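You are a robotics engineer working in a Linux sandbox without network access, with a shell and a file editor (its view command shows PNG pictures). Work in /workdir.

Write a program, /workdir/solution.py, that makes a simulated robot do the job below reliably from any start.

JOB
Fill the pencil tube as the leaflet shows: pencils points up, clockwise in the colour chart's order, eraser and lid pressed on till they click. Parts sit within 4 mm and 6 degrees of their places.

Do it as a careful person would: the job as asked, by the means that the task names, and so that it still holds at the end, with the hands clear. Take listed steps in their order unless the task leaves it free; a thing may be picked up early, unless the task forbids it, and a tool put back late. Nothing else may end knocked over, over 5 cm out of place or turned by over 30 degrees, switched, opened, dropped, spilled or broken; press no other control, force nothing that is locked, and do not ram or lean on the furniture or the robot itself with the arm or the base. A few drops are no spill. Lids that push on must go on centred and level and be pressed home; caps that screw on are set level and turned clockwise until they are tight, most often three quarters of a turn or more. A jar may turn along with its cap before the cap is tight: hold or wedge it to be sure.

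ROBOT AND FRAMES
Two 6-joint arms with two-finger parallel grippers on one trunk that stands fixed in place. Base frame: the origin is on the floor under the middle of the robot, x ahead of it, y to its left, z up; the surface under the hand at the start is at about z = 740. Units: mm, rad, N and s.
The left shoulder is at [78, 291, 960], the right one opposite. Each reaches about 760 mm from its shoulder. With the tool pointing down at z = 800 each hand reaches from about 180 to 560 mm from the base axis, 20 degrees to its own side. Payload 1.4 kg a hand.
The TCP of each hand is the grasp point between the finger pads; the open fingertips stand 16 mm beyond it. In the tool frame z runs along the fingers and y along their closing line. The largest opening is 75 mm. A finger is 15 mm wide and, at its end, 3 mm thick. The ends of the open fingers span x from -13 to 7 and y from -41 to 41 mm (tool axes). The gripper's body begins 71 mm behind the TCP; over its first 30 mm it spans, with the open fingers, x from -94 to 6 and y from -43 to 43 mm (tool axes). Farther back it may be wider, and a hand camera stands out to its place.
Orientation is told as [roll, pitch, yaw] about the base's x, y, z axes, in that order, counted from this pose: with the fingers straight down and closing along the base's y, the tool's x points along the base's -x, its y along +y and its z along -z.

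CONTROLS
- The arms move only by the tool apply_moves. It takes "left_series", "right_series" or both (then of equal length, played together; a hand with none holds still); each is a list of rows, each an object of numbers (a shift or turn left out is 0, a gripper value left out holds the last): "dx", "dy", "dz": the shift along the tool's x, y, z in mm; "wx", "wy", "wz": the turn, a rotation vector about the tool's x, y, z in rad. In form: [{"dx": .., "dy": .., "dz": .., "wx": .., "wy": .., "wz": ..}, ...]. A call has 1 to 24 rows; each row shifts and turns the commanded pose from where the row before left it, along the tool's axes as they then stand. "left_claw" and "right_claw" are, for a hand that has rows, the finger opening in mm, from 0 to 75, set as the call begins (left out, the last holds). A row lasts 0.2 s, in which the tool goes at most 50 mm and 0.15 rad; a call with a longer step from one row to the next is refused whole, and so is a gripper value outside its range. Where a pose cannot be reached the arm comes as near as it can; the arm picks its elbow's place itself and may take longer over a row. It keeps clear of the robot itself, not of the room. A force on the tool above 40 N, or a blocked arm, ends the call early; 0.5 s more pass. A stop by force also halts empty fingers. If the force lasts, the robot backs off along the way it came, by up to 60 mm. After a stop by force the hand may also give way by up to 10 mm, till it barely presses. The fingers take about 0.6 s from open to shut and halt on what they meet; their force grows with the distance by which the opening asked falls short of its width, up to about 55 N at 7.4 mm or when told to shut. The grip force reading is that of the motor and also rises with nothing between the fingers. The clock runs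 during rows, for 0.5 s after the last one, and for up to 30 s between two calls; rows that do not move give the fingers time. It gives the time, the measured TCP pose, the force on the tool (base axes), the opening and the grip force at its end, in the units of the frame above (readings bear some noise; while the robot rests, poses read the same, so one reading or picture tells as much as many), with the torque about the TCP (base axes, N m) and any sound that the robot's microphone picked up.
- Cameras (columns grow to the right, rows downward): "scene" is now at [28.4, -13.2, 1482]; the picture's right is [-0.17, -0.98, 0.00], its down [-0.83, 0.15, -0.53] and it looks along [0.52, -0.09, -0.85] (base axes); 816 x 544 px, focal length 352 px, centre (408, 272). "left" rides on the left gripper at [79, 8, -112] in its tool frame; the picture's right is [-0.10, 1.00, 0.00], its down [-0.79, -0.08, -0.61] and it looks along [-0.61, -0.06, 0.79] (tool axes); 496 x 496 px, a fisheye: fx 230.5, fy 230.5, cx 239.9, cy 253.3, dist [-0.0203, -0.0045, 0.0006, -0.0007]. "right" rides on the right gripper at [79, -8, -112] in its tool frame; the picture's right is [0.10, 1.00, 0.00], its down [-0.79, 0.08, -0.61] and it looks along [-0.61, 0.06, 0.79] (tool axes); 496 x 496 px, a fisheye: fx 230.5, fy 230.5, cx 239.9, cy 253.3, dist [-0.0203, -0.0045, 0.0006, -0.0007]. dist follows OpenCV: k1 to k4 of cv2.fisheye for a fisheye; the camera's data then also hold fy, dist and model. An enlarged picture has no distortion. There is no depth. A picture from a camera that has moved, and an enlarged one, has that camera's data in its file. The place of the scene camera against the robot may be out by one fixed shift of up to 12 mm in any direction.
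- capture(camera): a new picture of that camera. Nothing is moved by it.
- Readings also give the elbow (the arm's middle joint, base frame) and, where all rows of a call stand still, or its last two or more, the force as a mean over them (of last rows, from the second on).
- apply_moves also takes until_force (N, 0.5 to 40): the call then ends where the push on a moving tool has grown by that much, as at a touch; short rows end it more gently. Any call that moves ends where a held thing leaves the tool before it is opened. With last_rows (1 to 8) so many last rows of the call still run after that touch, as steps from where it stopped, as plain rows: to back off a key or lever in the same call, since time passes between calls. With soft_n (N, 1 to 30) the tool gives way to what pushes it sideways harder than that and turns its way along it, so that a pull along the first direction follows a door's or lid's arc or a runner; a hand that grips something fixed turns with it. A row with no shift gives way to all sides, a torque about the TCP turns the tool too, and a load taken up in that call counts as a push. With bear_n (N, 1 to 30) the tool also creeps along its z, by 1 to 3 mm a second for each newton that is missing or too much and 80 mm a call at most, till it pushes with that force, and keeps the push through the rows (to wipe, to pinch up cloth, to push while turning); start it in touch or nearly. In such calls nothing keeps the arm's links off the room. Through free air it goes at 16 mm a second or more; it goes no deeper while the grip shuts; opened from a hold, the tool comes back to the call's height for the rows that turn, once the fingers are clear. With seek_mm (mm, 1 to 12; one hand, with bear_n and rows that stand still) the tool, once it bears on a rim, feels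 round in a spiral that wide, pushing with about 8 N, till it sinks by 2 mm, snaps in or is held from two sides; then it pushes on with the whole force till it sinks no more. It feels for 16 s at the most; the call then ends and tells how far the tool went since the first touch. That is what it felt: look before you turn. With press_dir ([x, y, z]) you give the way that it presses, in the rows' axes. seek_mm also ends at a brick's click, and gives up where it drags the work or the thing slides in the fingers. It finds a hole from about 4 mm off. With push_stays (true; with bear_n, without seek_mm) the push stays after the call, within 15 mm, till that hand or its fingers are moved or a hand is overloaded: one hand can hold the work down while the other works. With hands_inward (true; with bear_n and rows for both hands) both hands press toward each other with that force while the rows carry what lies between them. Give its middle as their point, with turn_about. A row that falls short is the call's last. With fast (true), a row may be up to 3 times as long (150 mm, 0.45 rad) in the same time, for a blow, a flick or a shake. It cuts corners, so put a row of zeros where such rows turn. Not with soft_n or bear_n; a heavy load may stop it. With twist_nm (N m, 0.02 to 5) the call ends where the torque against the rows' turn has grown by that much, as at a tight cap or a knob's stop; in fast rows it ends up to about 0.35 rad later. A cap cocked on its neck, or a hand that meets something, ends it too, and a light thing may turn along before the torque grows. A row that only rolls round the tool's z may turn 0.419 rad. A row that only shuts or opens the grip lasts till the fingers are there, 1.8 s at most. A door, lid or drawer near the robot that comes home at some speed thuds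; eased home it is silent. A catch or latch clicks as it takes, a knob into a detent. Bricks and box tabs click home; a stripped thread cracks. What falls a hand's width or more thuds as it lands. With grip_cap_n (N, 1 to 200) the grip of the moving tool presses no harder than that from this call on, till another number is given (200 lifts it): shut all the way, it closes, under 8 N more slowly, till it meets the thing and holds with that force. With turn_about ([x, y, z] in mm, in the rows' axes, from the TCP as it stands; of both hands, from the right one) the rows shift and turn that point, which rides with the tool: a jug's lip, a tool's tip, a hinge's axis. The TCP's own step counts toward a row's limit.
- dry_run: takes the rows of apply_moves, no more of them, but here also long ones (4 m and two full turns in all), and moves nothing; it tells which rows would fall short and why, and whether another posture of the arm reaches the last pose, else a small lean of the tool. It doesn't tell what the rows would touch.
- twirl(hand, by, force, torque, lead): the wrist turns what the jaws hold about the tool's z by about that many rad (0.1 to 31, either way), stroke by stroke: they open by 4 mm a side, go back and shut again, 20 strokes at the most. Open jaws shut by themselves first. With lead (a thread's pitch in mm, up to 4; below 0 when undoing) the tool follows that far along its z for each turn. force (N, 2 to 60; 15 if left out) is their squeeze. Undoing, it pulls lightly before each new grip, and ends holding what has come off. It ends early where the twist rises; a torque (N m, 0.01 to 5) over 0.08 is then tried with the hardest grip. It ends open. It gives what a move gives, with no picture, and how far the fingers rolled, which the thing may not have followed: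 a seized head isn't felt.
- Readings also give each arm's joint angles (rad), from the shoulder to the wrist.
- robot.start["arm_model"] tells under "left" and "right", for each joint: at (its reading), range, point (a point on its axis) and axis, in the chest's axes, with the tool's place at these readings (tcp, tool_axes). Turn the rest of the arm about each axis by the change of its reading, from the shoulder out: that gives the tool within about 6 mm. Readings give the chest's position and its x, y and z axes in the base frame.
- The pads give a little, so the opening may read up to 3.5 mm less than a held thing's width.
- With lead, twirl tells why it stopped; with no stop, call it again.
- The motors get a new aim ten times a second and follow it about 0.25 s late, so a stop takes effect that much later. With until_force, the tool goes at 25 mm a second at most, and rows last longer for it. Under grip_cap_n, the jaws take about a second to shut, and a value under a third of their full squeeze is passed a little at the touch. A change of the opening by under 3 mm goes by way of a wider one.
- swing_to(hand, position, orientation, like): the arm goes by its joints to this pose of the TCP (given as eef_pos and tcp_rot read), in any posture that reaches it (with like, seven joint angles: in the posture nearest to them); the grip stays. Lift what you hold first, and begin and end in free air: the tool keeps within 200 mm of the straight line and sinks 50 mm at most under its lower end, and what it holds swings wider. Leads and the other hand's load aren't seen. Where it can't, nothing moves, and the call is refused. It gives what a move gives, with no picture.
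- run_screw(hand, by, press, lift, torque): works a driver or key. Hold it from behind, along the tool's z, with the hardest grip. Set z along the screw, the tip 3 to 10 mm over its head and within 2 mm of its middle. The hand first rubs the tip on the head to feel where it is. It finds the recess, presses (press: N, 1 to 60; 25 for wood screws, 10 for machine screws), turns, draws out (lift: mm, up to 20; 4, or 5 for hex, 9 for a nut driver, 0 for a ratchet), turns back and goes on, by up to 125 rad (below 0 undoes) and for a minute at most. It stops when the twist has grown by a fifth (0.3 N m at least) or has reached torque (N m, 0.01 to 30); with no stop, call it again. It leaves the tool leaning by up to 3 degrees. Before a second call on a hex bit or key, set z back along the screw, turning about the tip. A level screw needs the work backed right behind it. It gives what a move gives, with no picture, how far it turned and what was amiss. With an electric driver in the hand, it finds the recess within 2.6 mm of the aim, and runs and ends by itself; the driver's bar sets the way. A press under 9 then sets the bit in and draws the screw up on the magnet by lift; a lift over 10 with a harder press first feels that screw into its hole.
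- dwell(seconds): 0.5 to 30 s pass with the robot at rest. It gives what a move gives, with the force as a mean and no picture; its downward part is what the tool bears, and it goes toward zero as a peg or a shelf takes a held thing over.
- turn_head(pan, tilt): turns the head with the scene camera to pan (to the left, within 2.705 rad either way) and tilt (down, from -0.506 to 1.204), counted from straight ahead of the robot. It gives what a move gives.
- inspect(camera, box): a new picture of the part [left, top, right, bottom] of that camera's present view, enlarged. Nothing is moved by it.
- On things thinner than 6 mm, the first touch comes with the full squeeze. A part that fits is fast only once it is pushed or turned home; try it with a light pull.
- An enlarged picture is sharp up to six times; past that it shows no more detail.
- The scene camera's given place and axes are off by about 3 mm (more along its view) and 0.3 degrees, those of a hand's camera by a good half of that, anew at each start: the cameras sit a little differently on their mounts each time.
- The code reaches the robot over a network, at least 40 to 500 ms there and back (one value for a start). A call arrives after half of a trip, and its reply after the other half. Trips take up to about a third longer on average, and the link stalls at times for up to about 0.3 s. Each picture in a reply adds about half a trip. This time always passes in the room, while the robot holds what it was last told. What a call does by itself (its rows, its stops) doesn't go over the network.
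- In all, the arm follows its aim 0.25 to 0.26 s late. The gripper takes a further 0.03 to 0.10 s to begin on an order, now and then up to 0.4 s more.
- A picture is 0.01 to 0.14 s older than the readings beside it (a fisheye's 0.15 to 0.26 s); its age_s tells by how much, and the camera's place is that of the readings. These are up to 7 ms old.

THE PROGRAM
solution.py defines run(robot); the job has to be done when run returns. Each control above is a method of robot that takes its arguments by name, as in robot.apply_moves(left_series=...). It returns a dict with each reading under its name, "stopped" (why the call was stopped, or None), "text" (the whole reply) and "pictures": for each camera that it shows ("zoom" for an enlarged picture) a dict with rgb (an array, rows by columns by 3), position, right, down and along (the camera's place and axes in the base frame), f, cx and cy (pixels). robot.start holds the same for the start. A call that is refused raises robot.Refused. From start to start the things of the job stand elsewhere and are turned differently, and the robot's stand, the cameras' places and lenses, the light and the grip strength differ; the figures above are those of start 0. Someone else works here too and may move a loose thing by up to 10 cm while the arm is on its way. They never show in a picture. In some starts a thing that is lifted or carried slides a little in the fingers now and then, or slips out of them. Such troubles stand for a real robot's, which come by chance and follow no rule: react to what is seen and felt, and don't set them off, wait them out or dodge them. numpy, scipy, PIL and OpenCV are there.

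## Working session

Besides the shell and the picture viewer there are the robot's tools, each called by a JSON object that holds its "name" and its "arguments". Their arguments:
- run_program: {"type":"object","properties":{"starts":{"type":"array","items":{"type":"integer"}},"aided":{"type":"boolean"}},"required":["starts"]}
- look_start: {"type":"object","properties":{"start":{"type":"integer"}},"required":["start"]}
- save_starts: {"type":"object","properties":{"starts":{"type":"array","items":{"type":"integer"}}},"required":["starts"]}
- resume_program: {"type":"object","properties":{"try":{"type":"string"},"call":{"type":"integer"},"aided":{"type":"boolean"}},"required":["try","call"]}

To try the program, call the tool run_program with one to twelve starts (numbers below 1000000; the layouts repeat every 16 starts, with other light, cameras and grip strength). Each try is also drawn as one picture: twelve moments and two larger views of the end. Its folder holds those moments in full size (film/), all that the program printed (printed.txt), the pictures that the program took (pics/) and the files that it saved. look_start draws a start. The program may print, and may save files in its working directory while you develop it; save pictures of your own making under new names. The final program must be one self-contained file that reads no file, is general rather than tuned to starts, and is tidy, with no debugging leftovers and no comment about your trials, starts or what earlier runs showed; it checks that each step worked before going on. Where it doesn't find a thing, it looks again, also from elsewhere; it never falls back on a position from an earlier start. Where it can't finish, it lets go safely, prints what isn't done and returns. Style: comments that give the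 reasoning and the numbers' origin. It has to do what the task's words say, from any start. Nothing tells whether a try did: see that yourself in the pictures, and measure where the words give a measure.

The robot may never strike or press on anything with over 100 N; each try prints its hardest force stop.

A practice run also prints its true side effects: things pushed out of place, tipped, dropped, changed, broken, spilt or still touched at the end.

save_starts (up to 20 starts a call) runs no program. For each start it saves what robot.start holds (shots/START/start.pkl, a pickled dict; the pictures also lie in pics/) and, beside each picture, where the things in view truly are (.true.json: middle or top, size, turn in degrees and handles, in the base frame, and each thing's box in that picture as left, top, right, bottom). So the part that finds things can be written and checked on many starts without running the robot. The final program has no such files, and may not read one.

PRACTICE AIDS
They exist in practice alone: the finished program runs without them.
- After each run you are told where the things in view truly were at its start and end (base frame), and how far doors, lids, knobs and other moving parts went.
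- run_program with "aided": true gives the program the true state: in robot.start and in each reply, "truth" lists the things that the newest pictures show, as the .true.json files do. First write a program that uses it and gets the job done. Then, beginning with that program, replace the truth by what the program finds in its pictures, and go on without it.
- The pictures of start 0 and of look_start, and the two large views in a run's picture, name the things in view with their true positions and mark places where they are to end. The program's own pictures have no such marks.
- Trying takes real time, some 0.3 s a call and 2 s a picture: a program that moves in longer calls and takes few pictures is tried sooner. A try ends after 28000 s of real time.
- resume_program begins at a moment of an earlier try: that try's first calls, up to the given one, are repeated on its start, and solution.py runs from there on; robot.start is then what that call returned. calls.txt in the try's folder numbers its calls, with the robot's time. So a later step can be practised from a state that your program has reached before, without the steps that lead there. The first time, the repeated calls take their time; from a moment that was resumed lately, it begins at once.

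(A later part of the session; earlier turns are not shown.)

```bash
sleep 45; cd /workdir; find runs -type f | wc -l; ls dev | wc -l; ls -la dev/sol*.py dev/pulltest.py dev/parts_028 2>&1; wc -l dev/parts/*.py; grep -c holds_fast dev/parts/7_job.py solution.py dev/sol.py
```

```text
9164
69
ls: cannot access 'dev/pulltest.py': No such file or directory
-rw-r--r-- 1 agent agent 104202 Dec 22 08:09 dev/sol.py

dev/parts_028:
total 8
drwxr-xr-x  2 agent agent 4096 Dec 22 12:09 .
drwxr-xr-x 13 agent agent 4096 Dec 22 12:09 ..
   113 dev/parts/0_head.py
   150 dev/parts/1_arm.py
   135 dev/parts/2_shapes.py
   220 dev/parts/3_picture.py
   261 dev/parts/4_world.py
   232 dev/parts/5_rig.py
   220 dev/parts/6_find.py
   653 dev/parts/7_job.py
  1984 total
dev/parts/7_job.py:2
solution.py:0
dev/sol.py:2
```

```bash
cd /workdir; python3 -m py_compile solution.py && cp solution.py dev/sol_028.py; cp -r dev/parts dev/parts_030; cat dev/parts/*.py | diff - dev/sol.py && echo parts==sol; rm -rf __pycache__; find runs -name log.txt -size +20k | sort | tr '\n' ' '; cat dev/mock.py
```

```text
parts==sol
runs/016_start2/log.txt runs/019_start1/log.txt runs/019_start12/log.txt runs/019_start13/log.txt runs/019_start7/log.txt runs/020_start11/log.txt runs/020_start14/log.txt runs/020_start17/log.txt runs/020_start25/log.txt runs/020_start29/log.txt runs/023_start35/log.txt runs/023_start37/log.txt runs/023_start38/log.txt runs/023_start39/log.txt runs/023_start41/log.txt runs/023_start42/log.txt runs/023_start44/log.txt runs/023_start46/log.txt runs/023_start47/log.txt runs/023_start48/log.txt runs/023_start49/log.txt runs/023_start52/log.txt """offline stand-in: ideal kinematics + friction, fits from the truth. usage: mock.py starts.. [-e event]"""
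import sys,os,glob,json,pickle,time,traceback
sys.path.insert(0,'/workdir/dev')
import h,sol
from h import *
rng=np.random.default_rng(1)
def truths(s):
    T={}
    for k in range(s%16,48,16):
        for f in glob.glob(f'/workdir/shots/{k}/pics/*true.json'):
            for t in json.load(open(f))['things']: T.setdefault(NAMES.get(t['name'],t['name']),t)
    T.update({k:v for k,v in json.load(open('/workdir/dev/extra.json')).get(str(s%16),{}).items() if k not in T})
    P={}
    for n,t in T.items():
        if n in PENCILS:
            a=np.radians(t['yaw']+90);ax=np.array([np.cos(a),np.sin(a),0]);P[n]=along(np.array(t['centre'])+Z*.4-87.5*ax,ax,np.cross(Z,ax))
        elif n in SHAPES: P[n]=frame([*t['centre'][:2],t['foot_top_z'][0]],Z*np.radians(t['yaw']))
    return P
class Mock:
    class Refused(Exception): pass
    def __init__(s,n,events=()):
        s.start=pickle.load(open(f'/workdir/shots/{n}/start.pkl','rb'));s.arms={k:Arm(k,s.start) for k in('left','right')}
        s.views={k:Picture(k,v) for k,v in s.start['pictures'].items()};s.w=World(s.arms,s.views);s.t=0;s.events=list(events);s.gap={};s.n=0
        P=truths(n);s.missing=[k for k in SHAPES if k not in P]
        for k,p in P.items(): s.w.attach(k,None,p,np.zeros(6))
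        s.snapped=set();s.grip={k:None for k in s.arms}
    def put(s,n,parent,pose): s.w.attach(n,parent,pose,np.zeros(6))
    def apply_moves(s,**k):
        r={'stopped':None,'text':''};w=s.w;s.n+=1
        for side,arm in s.arms.items():
            rows=k.get(side+'_series')
            if not rows: continue
            assert 1<=len(rows)<=24
            c=k.get(side+'_claw');other=s.arms['left' if side=='right' else 'right']
            if c is not None:
                assert 0<=c<=75
                if c>0:
                    arm.width=c;n=s.grip[side];s.grip[side]=arm.holds=None
                    if n and s.grip[other.side]!=n:
                        b=PARTS[n].base;T=w.relative(n,b);m=min(HOLES,key=lambda x:np.hypot(*(x-T[:3,3])[:2])) if n in PENCILS else Z*PARTS[n].mouth
                        if np.hypot(*(T[:3,3]-m)[:2])<3 and T[2,3]<m[2]: s.put(n,b,w.pose(b)@frame([*m[:2],PARTS[n].seat],Z*bearing(T[:,0])))
                        else: p=w.pose(n);p=shifted(p,Z*(TABLE-carry(p,SHAPES[n].skin)[:,2].min()));s.put(n,None,p);log('MOCK set down',n,p[:3,3],p[:3,2])
                elif not s.grip[side]:
                    arm.width=0.;pad=carry(w.pose(side+' tool'),PAD)
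                    for n in PARTS:
                        p=carry(inverse(w.pose(n)),pad) if w.knows(n) else [99]*3
                        if np.hypot(*p[:2])<11 and 0<p[2]<SHAPES[n].height and not(n=='tube' and p[2]>80):
                            arm.width=(49.6 if n=='insert' and p[2]<80 else PARTS[n].width)-.5;s.grip[side]=arm.holds=n;other.holds=None if other.holds==n else other.holds;s.put(n,side+' tool',w.pose(n))
            cmd=chain(arm.aim)[-1]
            for row in rows:
                tw=np.array([row.get(x,0) for x in('dx','dy','dz','wx','wy','wz')]);assert np.linalg.norm(tw[:3])<=50 and np.linalg.norm(tw[3:])<=.15,tw
                cmd=cmd@from_twist(tw);a=joints_for(cmd);s.t+=.2
                if a is None or room_left(a)<0 or arm.trunk_gap(a)<0: r['row out of reach']=1;log('MOCK unreachable',a,None if a is None else (room_left(a),arm.trunk_gap(a)),arm.aim);arm.aim=arm.q.copy();break
                arm.aim=a;F=FRICTION+.0007*rng.standard_normal(6);arm.q=np.where(abs(a-arm.q)>FRICTION+1e-4,a-np.sign(a-arm.q)*F,arm.q)
                if len(rows)>6:
                    pad=carry(w.pose(side+' tool'),PAD)
                    g=w.clearance(arm,arm.q,w.obstacles(arm,[other.holds]))
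                    if g<8: s.gap[s.n]=min(s.gap.get(s.n,99),round(float(g)))
            n=arm.holds
            if n and PARTS[n].press and n not in s.snapped and w.knows(PARTS[n].base):
                T=w.relative(n,PARTS[n].base)
                if np.hypot(*T[:2,3])<3 and T[2,3]<PARTS[n].seat+.8: r['heard']='snap';s.snapped.add(n)
            for e in list(s.events):
                if e(s,arm,r): s.events.remove(e)
        for side,arm in s.arms.items():
            T=w.pose(side+' tool')@frame(turn=-Y*np.pi)
            r.update({side+'_eef_pos':T[:3,3].tolist(),side+'_tcp_rot':[np.arctan2(T[2,1],T[2,2]),-np.arcsin(T[2,0]),np.arctan2(T[1,0],T[0,0])],side+'_width':arm.width,side+'_joint angles':[0]*7,side+'_force':[0,0,0],side+'_gripper_force':0})
        r['time']=round(s.t,1);return r
    def swing_to(s,hand,position,orientation,like):
        arm=s.arms[hand];T=np.eye(4);T[:3,:3]=Rotation.from_euler('xyz',orientation).as_matrix();T[:3,3]=position
        a=joints_for(inverse(arm.shoulder)@T@frame(turn=Y*np.pi));assert abs(a-arm.aim).max()<.05,(a,arm.aim);arm.aim=a;return s.apply_moves()
    def data(s,camera,T,**k):
        d=dict(s.start['pictures'][camera]);d.update(position=T[:3,3],right=T[:3,0],down=T[:3,1],along=T[:3,2],**k);return d
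    def capture(s,camera): return {'pictures':{camera:s.data(camera,s.w.pose(camera))}}
    def inspect(s,camera,box):
        v=s.views[camera];l,t,r,b=box;assert r>l and b>t and l>=0 and t>=0 and r<=v.size[0] and b<=v.size[1],box
        if v.fisheye is not None: raise_=max(np.hypot(x-v.centre[0],y-v.centre[1]) for x in(l,r) for y in(t,b))>250;assert not raise_,box
        k=min(v.size[0]/(r-l),v.size[1]/(b-t));c=np.array([l+r,t+b])/2
        if v.fisheye is None: return {'pictures':{'zoom':s.data(camera,s.w.pose(camera),f=v.focal*k,cx=(v.centre[0]-c[0])*k+v.size[0]/2,cy=(v.centre[1]-c[1])*k+v.size[1]/2)}}
        u=(np.array([[x,y] for x in(l,r) for y in(t,b)])-v.centre)/v.focal;a=np.linalg.norm(u,axis=1,keepdims=True)+1e-9;u=u*np.tan(a*(1+.022*a*a))/a
        f=496/np.ptp(u,axis=0).max();m=(u.max(0)+u.min(0))/2
        return {'pictures':{'zoom':s.data(camera,s.w.pose(camera),f=f,cx=248-f*m[0],cy=248-f*m[1],model=None)}}
def fit(s,pic,name):
    start=s.relative(name,pic.camera);prior,m=s.doubt(name,pic.camera);prior+=np.diag(FIT_FLOOR**2)
    o,_=s.visible(pic,name,start,s.blinds(pic.camera))
    if len(o.points)<10: return None
    true=M.w.relative(name,pic.camera);tw=twist_of(inverse(start)@true)
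    if name!='insert': tw=twist_of(inverse(start)@true@frame(turn=-Z*bearing((inverse(start)@true)[:,0])))
    else: a=bearing((inverse(start)@true)[:,0]);tw=twist_of(inverse(start)@true@frame(turn=-Z*round(a/.62832)*.62832))
    _,_,S,_=in_picture(pic,start,o);N=S.T@S/(0.6+.08*np.linalg.norm(S[:,:3],axis=1).mean())**2*.5;C=np.linalg.inv(np.linalg.inv(prior)+N);est=C@N@tw
    ok=est@np.linalg.solve(prior,est)<25
    return Fit(name,pic.camera,.8 if ok else .3,.8,len(S),est,C,prior,s.covariance@m.T@np.linalg.inv(prior),start)
def find(s,names,pictures,fresh=None):
    list(pictures)
    for n in names:
        s.world.forget(n)
        if M.w.knows(n) and M.w.parent[n] is None: s.world.attach(n,None,M.w.pose(n),spread(3,.004));s.rig.look('scene',[n])
    return all(s.world.knows(n) for n in names)
def moved(name,d):
    def e(s,arm,r):
        if np.linalg.norm(s.w.pose(arm.side+' tool')[:3,3]-s.w.pose(name)[:3,3])<(260 if name=='holder' else 200) and (name=='holder')==bool(arm.holds):
            s.put(name,None,shifted(s.w.pose(name),np.array(d)));log('MOCK moved',name);return 1
    return e
def drop(name,place,yaw,lying=True,after=6):
    c=[0]
    def e(s,arm,r):
        c[0]+=arm.holds==name
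        if c[0]>after:
            ax=np.array([np.cos(yaw),np.sin(yaw),0]);s.put(name,None,along(np.array([*place,TABLE+SHAPES[name].radius]),ax,np.cross(Z,ax)) if lying else frame([*place,TABLE]))
            s.grip[arm.side]=arm.holds=None;arm.width=0.;r['stopped']='left the tool';arm.aim=arm.q.copy();log('MOCK dropped',name);return 1
    return e
def like(o):
    def f(s,c,p):
        if c!='wood': return o(s,c,p)
        p=carry(s.pose,p);ok=(p[:,0]>300)&(p[:,0]<730)
        for n in M.w.parts:
            if not M.w.parent[n]: ok&=np.linalg.norm(p[:,None,:2]-carry(M.w.pose(n),SHAPES[n].skin)[::4,:2],axis=2).min(1)>(30 if n in PENCILS else 10)
        return ok*1.
    return f
Picture.like=like(Picture.like);Picture.share=lambda *a:0
if __name__=='__main__':
    a=sys.argv[1:];ev=a[a.index('-e')+1] if '-e' in a else '';only=a[a.index('-p')+1].split(',') if '-p' in a else None
    n=int(a[0]);d=f'/workdir/mock/{n}';os.makedirs(d,exist_ok=True);os.chdir(d)
    World.fit=fit;Finder.find=find;h.LIGHT=True
    if only: 
        o=Job.persist;Job.persist=lambda s,k:o(s,k) if k in only or k not in PENCILS else True
    M=Mock(n,eval('['+ev+']'));t=time.time()
    try: sol.run(install(M))
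    except Exception: print(traceback.format_exc(limit=-3))
    print('start',n,'calls',h.SPY.n,'t',round(time.time()-t),'missing',M.missing,'gaps',sorted(M.gap.items(),key=lambda x:x[1])[:4])
```

```bash
cd /workdir; for d in runs/023_start3[5789] runs/023_start4[12467]; do echo == $d; n=$(grep -n HEARD $d/log.txt | tail -1 | cut -d: -f1); sed -n "$((n-16)),$((n+1))p" $d/log.txt | grep -v LOOK | cut -c1-120 | tail -11; done
```

```text
== runs/023_start35
929  sr 0.6 1.0 -0.3 -3.7 > -0.3 0.1 -2.0 r 6 0 -32 F 2 1 1 push 0 z 74.2 
930  sr 0.6 -0.3 0.1 -2.6 > 0.3 -0.0 -1.5 r 7 -2 -34 F -2 -1 1 push 0 z 73.1 
931  sr 0.6 0.3 -0.0 -2.0 > 0.7 0.9 0.4 r 8 -8 -33 F -2 -1 1 push 0 z 70.7 
933  sr 0.6 0.5 0.4 -3.0 > -0.4 -0.6 -1.5 r 0 1 -2 F 6 0 1 push 0 z 69.8 
934  sr 0.6 -0.4 -0.6 -2.3 > -0.5 0.3 -1.1 r 2 -1 0 F -0 0 4 push 0 z 68.6 
935  sr 0.6 -0.5 0.2 -1.1 > -0.5 -0.4 -1.1 r 2 -1 1 F -3 -1 2 push 0 z 68.6 
936  sr 0.6 -0.5 -0.4 -1.1 > -0.5 -0.1 -0.7 r 0 -2 3 F -3 -1 3 push 2 z 68.2 
938  sr 0.6 -0.0 0.3 -1.5 > -0.0 0.3 -1.3 r 6 -5 2 F -4 -1 4 push 5 z 68.8 
940  sr 0.6 0.1 0.4 -1.7 > -1.3 -1.4 -0.6 r -2 9 9 F 3 1 10 push 8 z 68.1 
942 HEARD snap apply_moves
942  sr 0.6 0.0 0.2 -1.3 > -1.8 -1.3 1.7 r -5 10 37 F 1 -0 14 push 13 z 65.8 
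== runs/023_start37
143  sr 0.6 1.3 -0.5 -4.4 > 0.8 -0.0 0.1 r 2 -3 -13 
144  sr 0.6 0.8 -0.0 0.1 > 0.3 -0.1 -0.4 r 3 -0 -13 
144 == sink 0.747574282744284
145  sr 0.6 0.3 -0.1 -4.0 > -1.5 0.7 -0.3 r 3 1 -0 F 0 -1 3 push 0 z 111.2 
146  sr 0.6 -1.5 0.7 -3.6 > -5.0 -1.5 -4.3 r -6 18 -2 F -1 -0 5 push 0 z 111.9 
147  sr 0.6 -5.0 -1.5 -2.0 > 1.8 1.1 0.7 r 3 -11 3 F 2 0 -1 push 2 z 109.3 
148  sr 0.6 1.8 1.1 -3.0 > -0.6 0.2 -1.2 r -1 -0 1 F -0 -1 3 push 0 z 107.5 
149  sr 0.6 -0.6 0.2 -2.8 > -0.4 0.1 -1.3 r 3 0 -6 F -1 -0 2 push 0 z 106.0 
150  sr 0.6 -0.4 0.1 -2.4 > -0.4 0.1 -2.1 r 4 -2 -6 F -1 -1 2 push 0 z 105.7 
151 HEARD snap apply_moves
151  sr 0.6 -0.4 0.1 -2.0 > -0.7 0.3 -0.9 r 5 -3 -9 F -2 -1 4 push 2 z 104.6 
== runs/023_start38
906  sr 0.6 -0.8 0.5 -3.4 > -0.7 -0.7 -2.4 r 4 0 44 F -0 0 2 push 0 z 74.8 
907  sr 0.6 -0.7 -0.7 -2.0 > 0.7 0.1 3.4 r 10 -11 38 F -1 0 0 push 2 z 69.4 
909  sr 0.6 0.8 0.4 -2.8 > -0.8 0.4 -2.1 r 2 5 71 F 7 1 2 push 0 z 69.6 
910  sr 0.6 -0.8 0.4 -2.0 > 0.1 0.2 -1.0 r 0 -1 75 F -0 -1 4 push 2 z 68.7 
911  sr 0.6 0.1 0.2 -1.2 > 0.0 0.4 -1.3 r -1 -2 76 F -0 0 3 push 2 z 68.8 
913  sr 0.6 0.5 0.3 -1.9 > 0.5 0.4 -0.9 r 2 -3 75 F -5 -1 6 push 5 z 68.4 
914  sr 0.6 0.5 0.4 -0.9 > 0.4 0.1 -0.8 r 2 -3 75 F -4 -1 6 push 5 z 68.3 
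916  sr 0.6 0.3 0.3 -1.5 > -1.3 0.3 -0.7 r 2 -2 80 F -4 -2 10 push 8 z 68.2 
918  sr 0.6 0.1 0.2 -1.1 > -0.6 0.9 -0.4 r 4 -6 82 F -1 0 13 push 13 z 67.9 
920 HEARD snap apply_moves
920  sr 0.6 -0.0 0.1 -1.0 > 0.0 -0.9 5.0 r -1 7 88 F -1 -1 20 push 19 z 62.5 
== runs/023_start39
985  sr 0.6 1.5 0.5 -5.7 > -0.2 0.3 -0.2 r 1 -2 33 F 2 0 2 push 0 z 74.4 
986  sr 0.6 -0.2 0.3 -3.0 > -0.3 0.3 -2.7 r 4 0 25 F -0 0 2 push 0 z 74.1 
987  sr 0.6 -0.3 0.3 -2.0 > 1.5 0.5 3.3 r 4 -13 28 F -2 -0 1 push 2 z 68.8 
989  sr 0.6 1.2 0.4 -2.1 > -0.2 0.4 -2.8 r 3 -1 31 F 5 1 0 push 0 z 70.3 
990  sr 0.6 -0.2 0.4 -2.0 > 0.6 -0.6 -0.8 r 3 -5 30 F -2 0 3 push 2 z 69.1 
991  sr 0.6 0.6 -0.6 -1.6 > 0.4 -0.8 -1.4 r 4 -5 27 F -2 -0 4 push 2 z 68.9 
993  sr 0.6 0.5 0.2 -1.6 > 1.1 -0.1 -0.4 r 4 -7 31 F -5 -0 6 push 5 z 67.9 
994  sr 0.6 1.1 -0.1 -0.4 > 0.8 -0.0 -0.5 r 3 -6 33 F -3 -0 5 push 5 z 68.0 
996  sr 0.6 0.2 0.1 -1.1 > 1.1 -0.3 -0.5 r 4 -11 34 F 1 -1 7 push 8 z 68.0 
998 HEARD snap apply_moves
998  sr 0.6 0.1 0.0 -0.8 > -1.2 -1.6 2.4 r -4 7 44 F 2 -0 14 push 13 z 65.0 
== runs/023_start41
1640  sl 2.0 -16.0 -1.5 -6.8 > -5.1 -1.8 0.6 r -1 15 -6  [stops so far: 7]
1641  sl 2.0 -5.1 -1.8 0.6 > -1.2 -5.9 0.7 r -18 1 -5  [stops so far: 7]
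1642  sl 2.0 -1.2 -5.9 0.7 > 0.6 -2.3 0.6 r -12 7 3  [stops so far: 7]
1643  sl 2.0 0.6 -2.3 0.6 > -2.4 0.7 0.4 r 0 17 1  [stops so far: 7]
1644  sl 2.0 -2.4 0.7 0.4 > -1.5 -0.7 0.6 r -6 11 -3  [stops so far: 7]
1645  sl 1.5 -1.5 -0.7 -4.0 > -1.3 -0.9 -2.0 r -7 6 4 F -4 5 2 push 0 z 37.7  [stops so far: 7]
1646  sl 1.5 -1.3 -0.9 -4.0 > -1.5 -0.6 -3.4 r -2 4 7 F -3 4 4 push 0 z 37.6  [stops so far: 7]
1648 HEARD pop, thud, thud apply_moves
1648 CLAW left (75,) w74.9 grip 0.1 F[-1.1  1.8  1. ]  [stops so far: 7]
1649 HEARD thud apply_moves
1649  sl 8.0 4.5 4.9 23.8 > -1.9 1.6 -4.7 r 21 23 1  [stops so far: 7]
== runs/023_start42
988 == sink 0.7619418013971884
989  sr 0.6 -0.3 0.1 -4.0 > 0.5 -0.3 -0.7 r -2 -2 -28 F 4 0 1 push 0 z 87.8 
990  sr 0.6 0.5 -0.3 -5.3 > -1.2 -0.9 -4.2 r -1 1 -29 F -3 -0 2 push 0 z 86.6 
991  sr 0.6 -1.2 -0.9 -2.0 > -1.3 -0.6 -2.1 r -0 2 -28 F 2 -0 3 push 0 z 86.8 
992  sr 0.6 -1.3 -0.6 -2.0 > -1.5 -1.3 -1.6 r -3 4 -32 F 3 1 4 push 2 z 86.4 
994  sr 0.6 -1.2 -0.7 -2.0 > -1.8 -1.5 -1.3 r 1 4 -34 F 5 1 6 push 5 z 86.8 
995  sr 0.6 -1.8 -1.5 -2.0 > -2.7 -1.8 -1.4 r 0 9 -34 F 4 0 6 push 5 z 86.2 
996  sr 0.6 -2.7 -1.8 -2.0 > -2.7 -1.9 -2.0 r -0 9 -32 F 3 0 6 push 5 z 86.2 
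998  sr 0.6 -1.2 -0.7 -2.0 > 9.0 4.9 16.4 r 17 -38 22 F 4 -0 6 push 8 z 68.8 
1000 HEARD snap apply_moves
1000  sr 0.6 6.0 3.9 -2.0 > -3.4 -4.4 2.4 r -29 9 1 F -5 -2 15 push 13 z 65.4 
== runs/023_start44
1033  sr 0.6 1.4 -0.4 -7.8 > -0.1 -0.3 1.4 r -2 -1 -57 F 7 2 1 push 0 z 74.9 
1034  sr 0.6 -0.1 -0.2 -3.2 > 0.3 0.8 -1.2 r -1 -1 -59 F -0 -1 2 push 0 z 72.9 
1035  sr 0.6 0.3 0.8 -3.0 > 0.3 0.3 -0.6 r 4 0 -80 F -0 -1 1 push 0 z 70.6 
1037  sr 0.6 -0.0 0.8 -3.0 > 0.3 -0.1 -1.0 r 3 -0 -78 F 1 -1 2 push 0 z 69.0 
1038  sr 0.6 0.3 -0.1 -1.5 > 0.1 0.7 -1.4 r 3 -0 -76 F 0 -0 3 push 0 z 68.9 
1039  sr 0.6 0.1 0.7 -1.4 > 0.4 0.3 -0.9 r 3 -3 -77 F 0 -1 4 push 2 z 68.4 
1041  sr 0.6 0.4 -0.0 -1.6 > 0.3 0.3 -0.4 r 6 -5 -76 F -4 -0 6 push 5 z 67.9 
1042  sr 0.6 0.3 0.3 -0.4 > 0.2 0.1 -0.5 r 5 -6 -76 F -3 -1 6 push 5 z 68.0 
1044  sr 0.6 -1.1 -1.8 -2.0 > -1.4 -1.0 0.1 r -5 -1 -61 F -5 -2 10 push 8 z 67.5 
1046 HEARD snap apply_moves
1046  sr 0.6 -0.1 -0.2 -0.2 > -1.2 -3.3 1.0 r -8 10 -20 F 3 -0 14 push 13 z 66.5 
== runs/023_start46
913  sr 0.6 0.7 1.5 -7.8 > 0.5 0.8 0.9 r 9 -5 -35 F -3 -0 1 push 0 z 75.4 
914  sr 0.6 0.5 0.7 -3.4 > 0.7 0.5 1.0 r 8 -4 -35 F 1 1 2 push 0 z 71.0 
915  sr 0.6 0.7 0.5 -3.0 > 0.2 0.5 -0.3 r 7 0 -34 F 4 1 4 push 0 z 68.3 
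917  sr 0.6 0.4 0.1 -1.8 > 0.1 -0.1 -2.5 r 3 5 -10 F 7 1 1 push 0 z 70.0 
918  sr 0.6 0.1 -0.1 -2.0 > 0.5 0.6 -0.1 r 2 1 1 F 2 -0 5 push 2 z 68.2 
919  sr 0.6 0.5 0.6 -0.6 > 0.5 -0.2 -0.7 r -1 0 1 F -1 -1 4 push 2 z 68.2 
921  sr 0.6 0.3 0.4 -1.8 > 0.3 0.4 -0.6 r 3 -2 3 F -2 -1 6 push 5 z 68.1 
922  sr 0.6 0.3 0.4 -0.6 > 0.3 0.5 -0.7 r 3 -2 3 F -3 0 6 push 5 z 68.2 
924  sr 0.6 0.1 0.2 -1.3 > 0.6 -0.3 -0.8 r 7 -5 4 F 1 0 7 push 8 z 68.3 
926 HEARD snap apply_moves
926  sr 0.6 0.0 0.1 -0.9 > -0.1 -0.1 1.9 r -4 8 18 F 2 0 13 push 13 z 65.6 
== runs/023_start47
934  sr 0.6 -0.4 -0.7 -2.0 > -0.4 -0.2 -1.6 r -3 -0 -44 F -6 -1 1 push 2 z 87.0 
936  sr 0.6 -1.1 0.3 -2.0 > 4.4 0.8 13.6 r 7 -37 -45 F -2 -1 -0 push 5 z 72.2 
937  sr 0.6 3.9 0.7 -3.0 > -0.1 0.4 -1.6 r -2 2 -44 F 7 1 0 push 0 z 70.9 
938  sr 0.6 -0.1 0.4 -2.2 > -0.2 0.1 -0.9 r -1 3 -54 F -2 -1 2 push 0 z 69.6 
939  sr 0.6 -0.1 0.1 -2.1 > -0.1 0.2 -2.1 r -1 3 -54 F -2 -0 1 push 0 z 69.6 
940  sr 0.6 -0.1 0.2 -2.0 > -0.1 0.3 -1.4 r -0 1 -55 F -4 -2 2 push 2 z 69.0 
941  sr 0.6 -0.1 0.3 -1.5 > 0.1 -0.2 -1.3 r -0 1 -59 F -7 -1 2 push 2 z 68.8 
943  sr 0.6 0.2 0.4 -1.9 > 0.7 0.0 -1.2 r 4 -1 -55 F -6 -2 5 push 5 z 68.7 
944  sr 0.6 0.6 0.0 -1.2 > 0.5 0.0 -1.0 r 4 -1 -55 F -6 -2 6 push 5 z 68.5 
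946 HEARD snap apply_moves
946  sr 0.6 -1.0 -1.2 -2.0 > -0.9 -0.8 -0.0 r -8 3 -44 F -5 -1 10 push 8 z 68.0 
```

```bash
cd /workdir; diff dev/sol_028.py dev/sol.py | head -230 | cut -c1-125
```

```text
1346a1347
> PULL = 7.0  # a light pull: plain to see, yet the eraser stays on its pin and the tube in the holder
1368c1369,1376
< def grip_at(name, pose, tilt, way):
---
> def figures(name, pose):
>     """A part's figures for taking it at a pose. A lying insert would swing out if held by its post."""
>     if name == "insert" and not stands(pose):
>         return PARTS[name]._replace(grip=60, width=49.6, opening=75)
>     return PARTS[name]
> 
> 
> def grip_at(name, pose, tilt, way, skew=0):
1372,1373c1380,1381
<     -1 toward its foot. A lying pencil is taken 50 mm from its foot, between the tray's racks,
<     and 4 mm high, which keeps the fingertips 5 mm off the tray's floor.
---
>     -1 toward its foot, and skew turns them off that line. A lying pencil is taken 50 mm from its
>     foot, between the tray's racks, and 4 mm high, which keeps the fingertips off the tray's floor.
1378,1379c1386,1388
<         point = carry(pose, PARTS[name].grip * Z)
<     return above_table(gripping(point, way if stands(pose) else bearing(way * pose[:3, 2]), tilt), -2)
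---
>         point = carry(pose, Z * (SHAPES[name].height / 2 if skew else figures(name, pose).grip))
>     heading = way if stands(pose) else bearing(way * pose[:3, 2]) + skew
>     return above_table(gripping(point, heading, tilt), -2)
1418a1428,1432
>     def may_be_fast(self, name):
>         """A click between two calls goes unheard, so any pressed part this far down may have latched."""
>         part = PARTS[name]
>         return part.press and self.entered(name) and self.foot(name)[2] < part.seat - part.mouth + 5
> 
1440a1455,1457
>     def heading(self, arm):
>         return bearing(self.rig.tool(arm)[:, 1]) - np.pi / 2
> 
1504a1522,1523
>         if name == "insert" and height < 80:  # fingers on its body do not fit into the tube
>             return False
1507c1526
<     def grip_on(self, name, tilt, way):
---
>     def grip_on(self, name, *how):
1509c1528
<         return grip_at(name, self.world.pose(name), tilt, way)
---
>         return grip_at(name, self.world.pose(name), *how)
1512,1513c1531,1532
<         ignore = PENCILS if name in PENCILS else [name]
<         return self.ease(arm, [grip, backed(grip, 65)], PARTS[name].opening, ignore)
---
>         opening = figures(name, self.world.pose(name)).opening
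>         return self.ease(arm, [grip, backed(grip, 65)], opening, PENCILS if name in PENCILS else [name])
1527,1530c1546,1550
<             # In other grips than these the fingers' backs would meet the insert's wide body.
<             for tilt, way in (itertools.product((0, 0.2, 0.45, 0.6, 0.75), (1, -1)) if name in PENCILS
<                               else ((-0.5, 1), (-0.35, 1), (0, 1), (0.2, 1), (0.8, -1), (0.95, -1))):
<                 grip, fitting = partial(self.grip_on, name, tilt, way), -1
---
>             tilts = (0, 0.2, 0.45, 0.6, 0.75) + (() if name in PENCILS else (0.9, -0.35, -0.5))
>             # Only the eraser is slim enough to slide into line between pads that close on it askew.
>             skews = (0, 0.35, -0.35) if name == "eraser" else (0,)
>             for tilt, way, skew in itertools.product(tilts, (1, -1), skews):
>                 grip, fitting = partial(self.grip_on, name, tilt, way, skew), -1
1533c1553
<                 elif way > 0 > tilt:
---
>                 elif way > 0 > tilt and not skew:
1536c1556
<                 yield Plan(arm, grip, tilt, self.ease_at(arm, name, grip()), fitting)
---
>                 yield Plan(arm, grip, tilt, self.ease_at(arm, name, grip()) - abs(skew) / 2, fitting)
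1577a1598,1605
>     def round_mouth(self, name):
>         """Points to enlarge: the rim of a part's base, and the part from there to 45 mm up."""
>         world, base = self.world, PARTS[name].base
>         skin, sunk = SHAPES[name].skin, max(-self.foot(name)[2], 0)
>         rim = circle(40, 30, 12) if base == "holder" else circle(29, 76, 12)
>         near_mouth = skin[(skin[:, 2] > sunk - 10) & (skin[:, 2] < sunk + 45)]
>         return np.vstack([carry(world.pose(name), near_mouth), carry(world.pose(base), rim)])
> 
1586,1589c1614
<         skin, sunk = SHAPES[name].skin, max(-self.foot(name)[2], 0)
<         rim = circle(40, 30, 12) if base == "holder" else circle(29, 76, 12)
<         near_mouth = skin[(skin[:, 2] > sunk - 10) & (skin[:, 2] < sunk + 45)]
<         focus = np.vstack([carry(world.pose(name), near_mouth), carry(world.pose(base), rim)])
---
>         focus = self.round_mouth(name)
1626c1651
<         rig, world, part = self.rig, self.world, PARTS[name]
---
>         rig, world, part = self.rig, self.world, figures(name, self.world.pose(name))
1646a1672,1674
>         if name not in PENCILS and not stands(pose):  # the pads have turned it into their line
>             askew = np.arcsin(pose[:3, 2] @ tool[:3, 1]) * unit(np.cross(tool[:3, 1], pose[:3, 2]))
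>             pose = frame(at_pads, askew) @ shifted(pose, -at_pads)
1682c1710
<         self.back_off(arm, PARTS[name].opening)
---
>         self.back_off(arm, 75 if arm.width > 40 else PARTS[name].opening)
1695c1723
<         self.take(plan.arm, name, plan.grip, PARTS[name].opening)
---
>         self.take(plan.arm, name, plan.grip, figures(name, self.world.pose(name)).opening)
1779a1808,1824
>     def holds_fast(self, arm):
>         """Try a pressed part with a light pull: if it has clicked home, its base comes along."""
>         rig, world, name = self.rig, self.world, arm.holds
>         part = PARTS[name]
>         down, rest = self.over(arm, part.seat - part.mouth, self.heading(arm)), world.pose(part.base)
>         with suppress(Setback):  # however far it gets, it has to be put back
>             rig.glide(arm, shifted(down, PULL * Z), self.on_load(arm), 1.2, stride=4)
>         world.loosen(part.base, NUDGE + spread((0.5, 0.5, PULL / 2), 0.01))
>         world.loosen(name, 0.3 * SLIP, rig.tool(arm))
>         for camera in ("scene", arm.side):
>             rig.look(camera, [name, part.base], self.round_mouth(name))
>         pose = world.pose(part.base)
>         rise, gap = pose[2, 3] - rest[2, 3], world.relative(name, part.base)[2, 3] - part.seat
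>         self.lower(arm, down)
>         world.attach(part.base, world.parent[part.base], shifted(pose, -Z * rise), 2 * NUDGE)
>         return rise > max(gap, 2)
> 
1782,1783c1827
<         rig, name, silent_presses = self.rig, arm.holds, 0
<         part, cameras = PARTS[name], [arm.side, "scene"]
---
>         rig, name = self.rig, arm.holds
1785c1829
<             if self.gauge(arm, cameras, 0.3)[2] > 0:
---
>             if self.gauge(arm, [arm.side, "scene"], 0.3)[2] > 0:
1788a1833
>             may_be_fast = self.may_be_fast(name)
1790,1794c1835,1836
<             # A click between two calls goes unheard, and lifting would then take the base along.
<             # So a part that is down on its seat is pressed once more, which has to vouch for it.
<             if part.press and self.gauge(arm, cameras, 0.5)[2] < part.seat - part.mouth + 1.5:
<                 silent_presses += 1
<                 if silent_presses == 2:
---
>             if may_be_fast:
>                 if self.holds_fast(arm):
1853c1895
<             heading = bearing(self.rig.tool(arm)[:, 1]) - np.pi / 2
---
>             heading = self.heading(arm)
1887a1930,1933
>                 elif self.world.knows(PARTS[name].base) and self.may_be_fast(name):
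>                     # Lifted, it could take its base along; so it is left there and taken anew.
>                     self.world.attach(name, PARTS[name].base, self.world.pose(name), spread(2, 0.02))
>                     arm.holds = None
```

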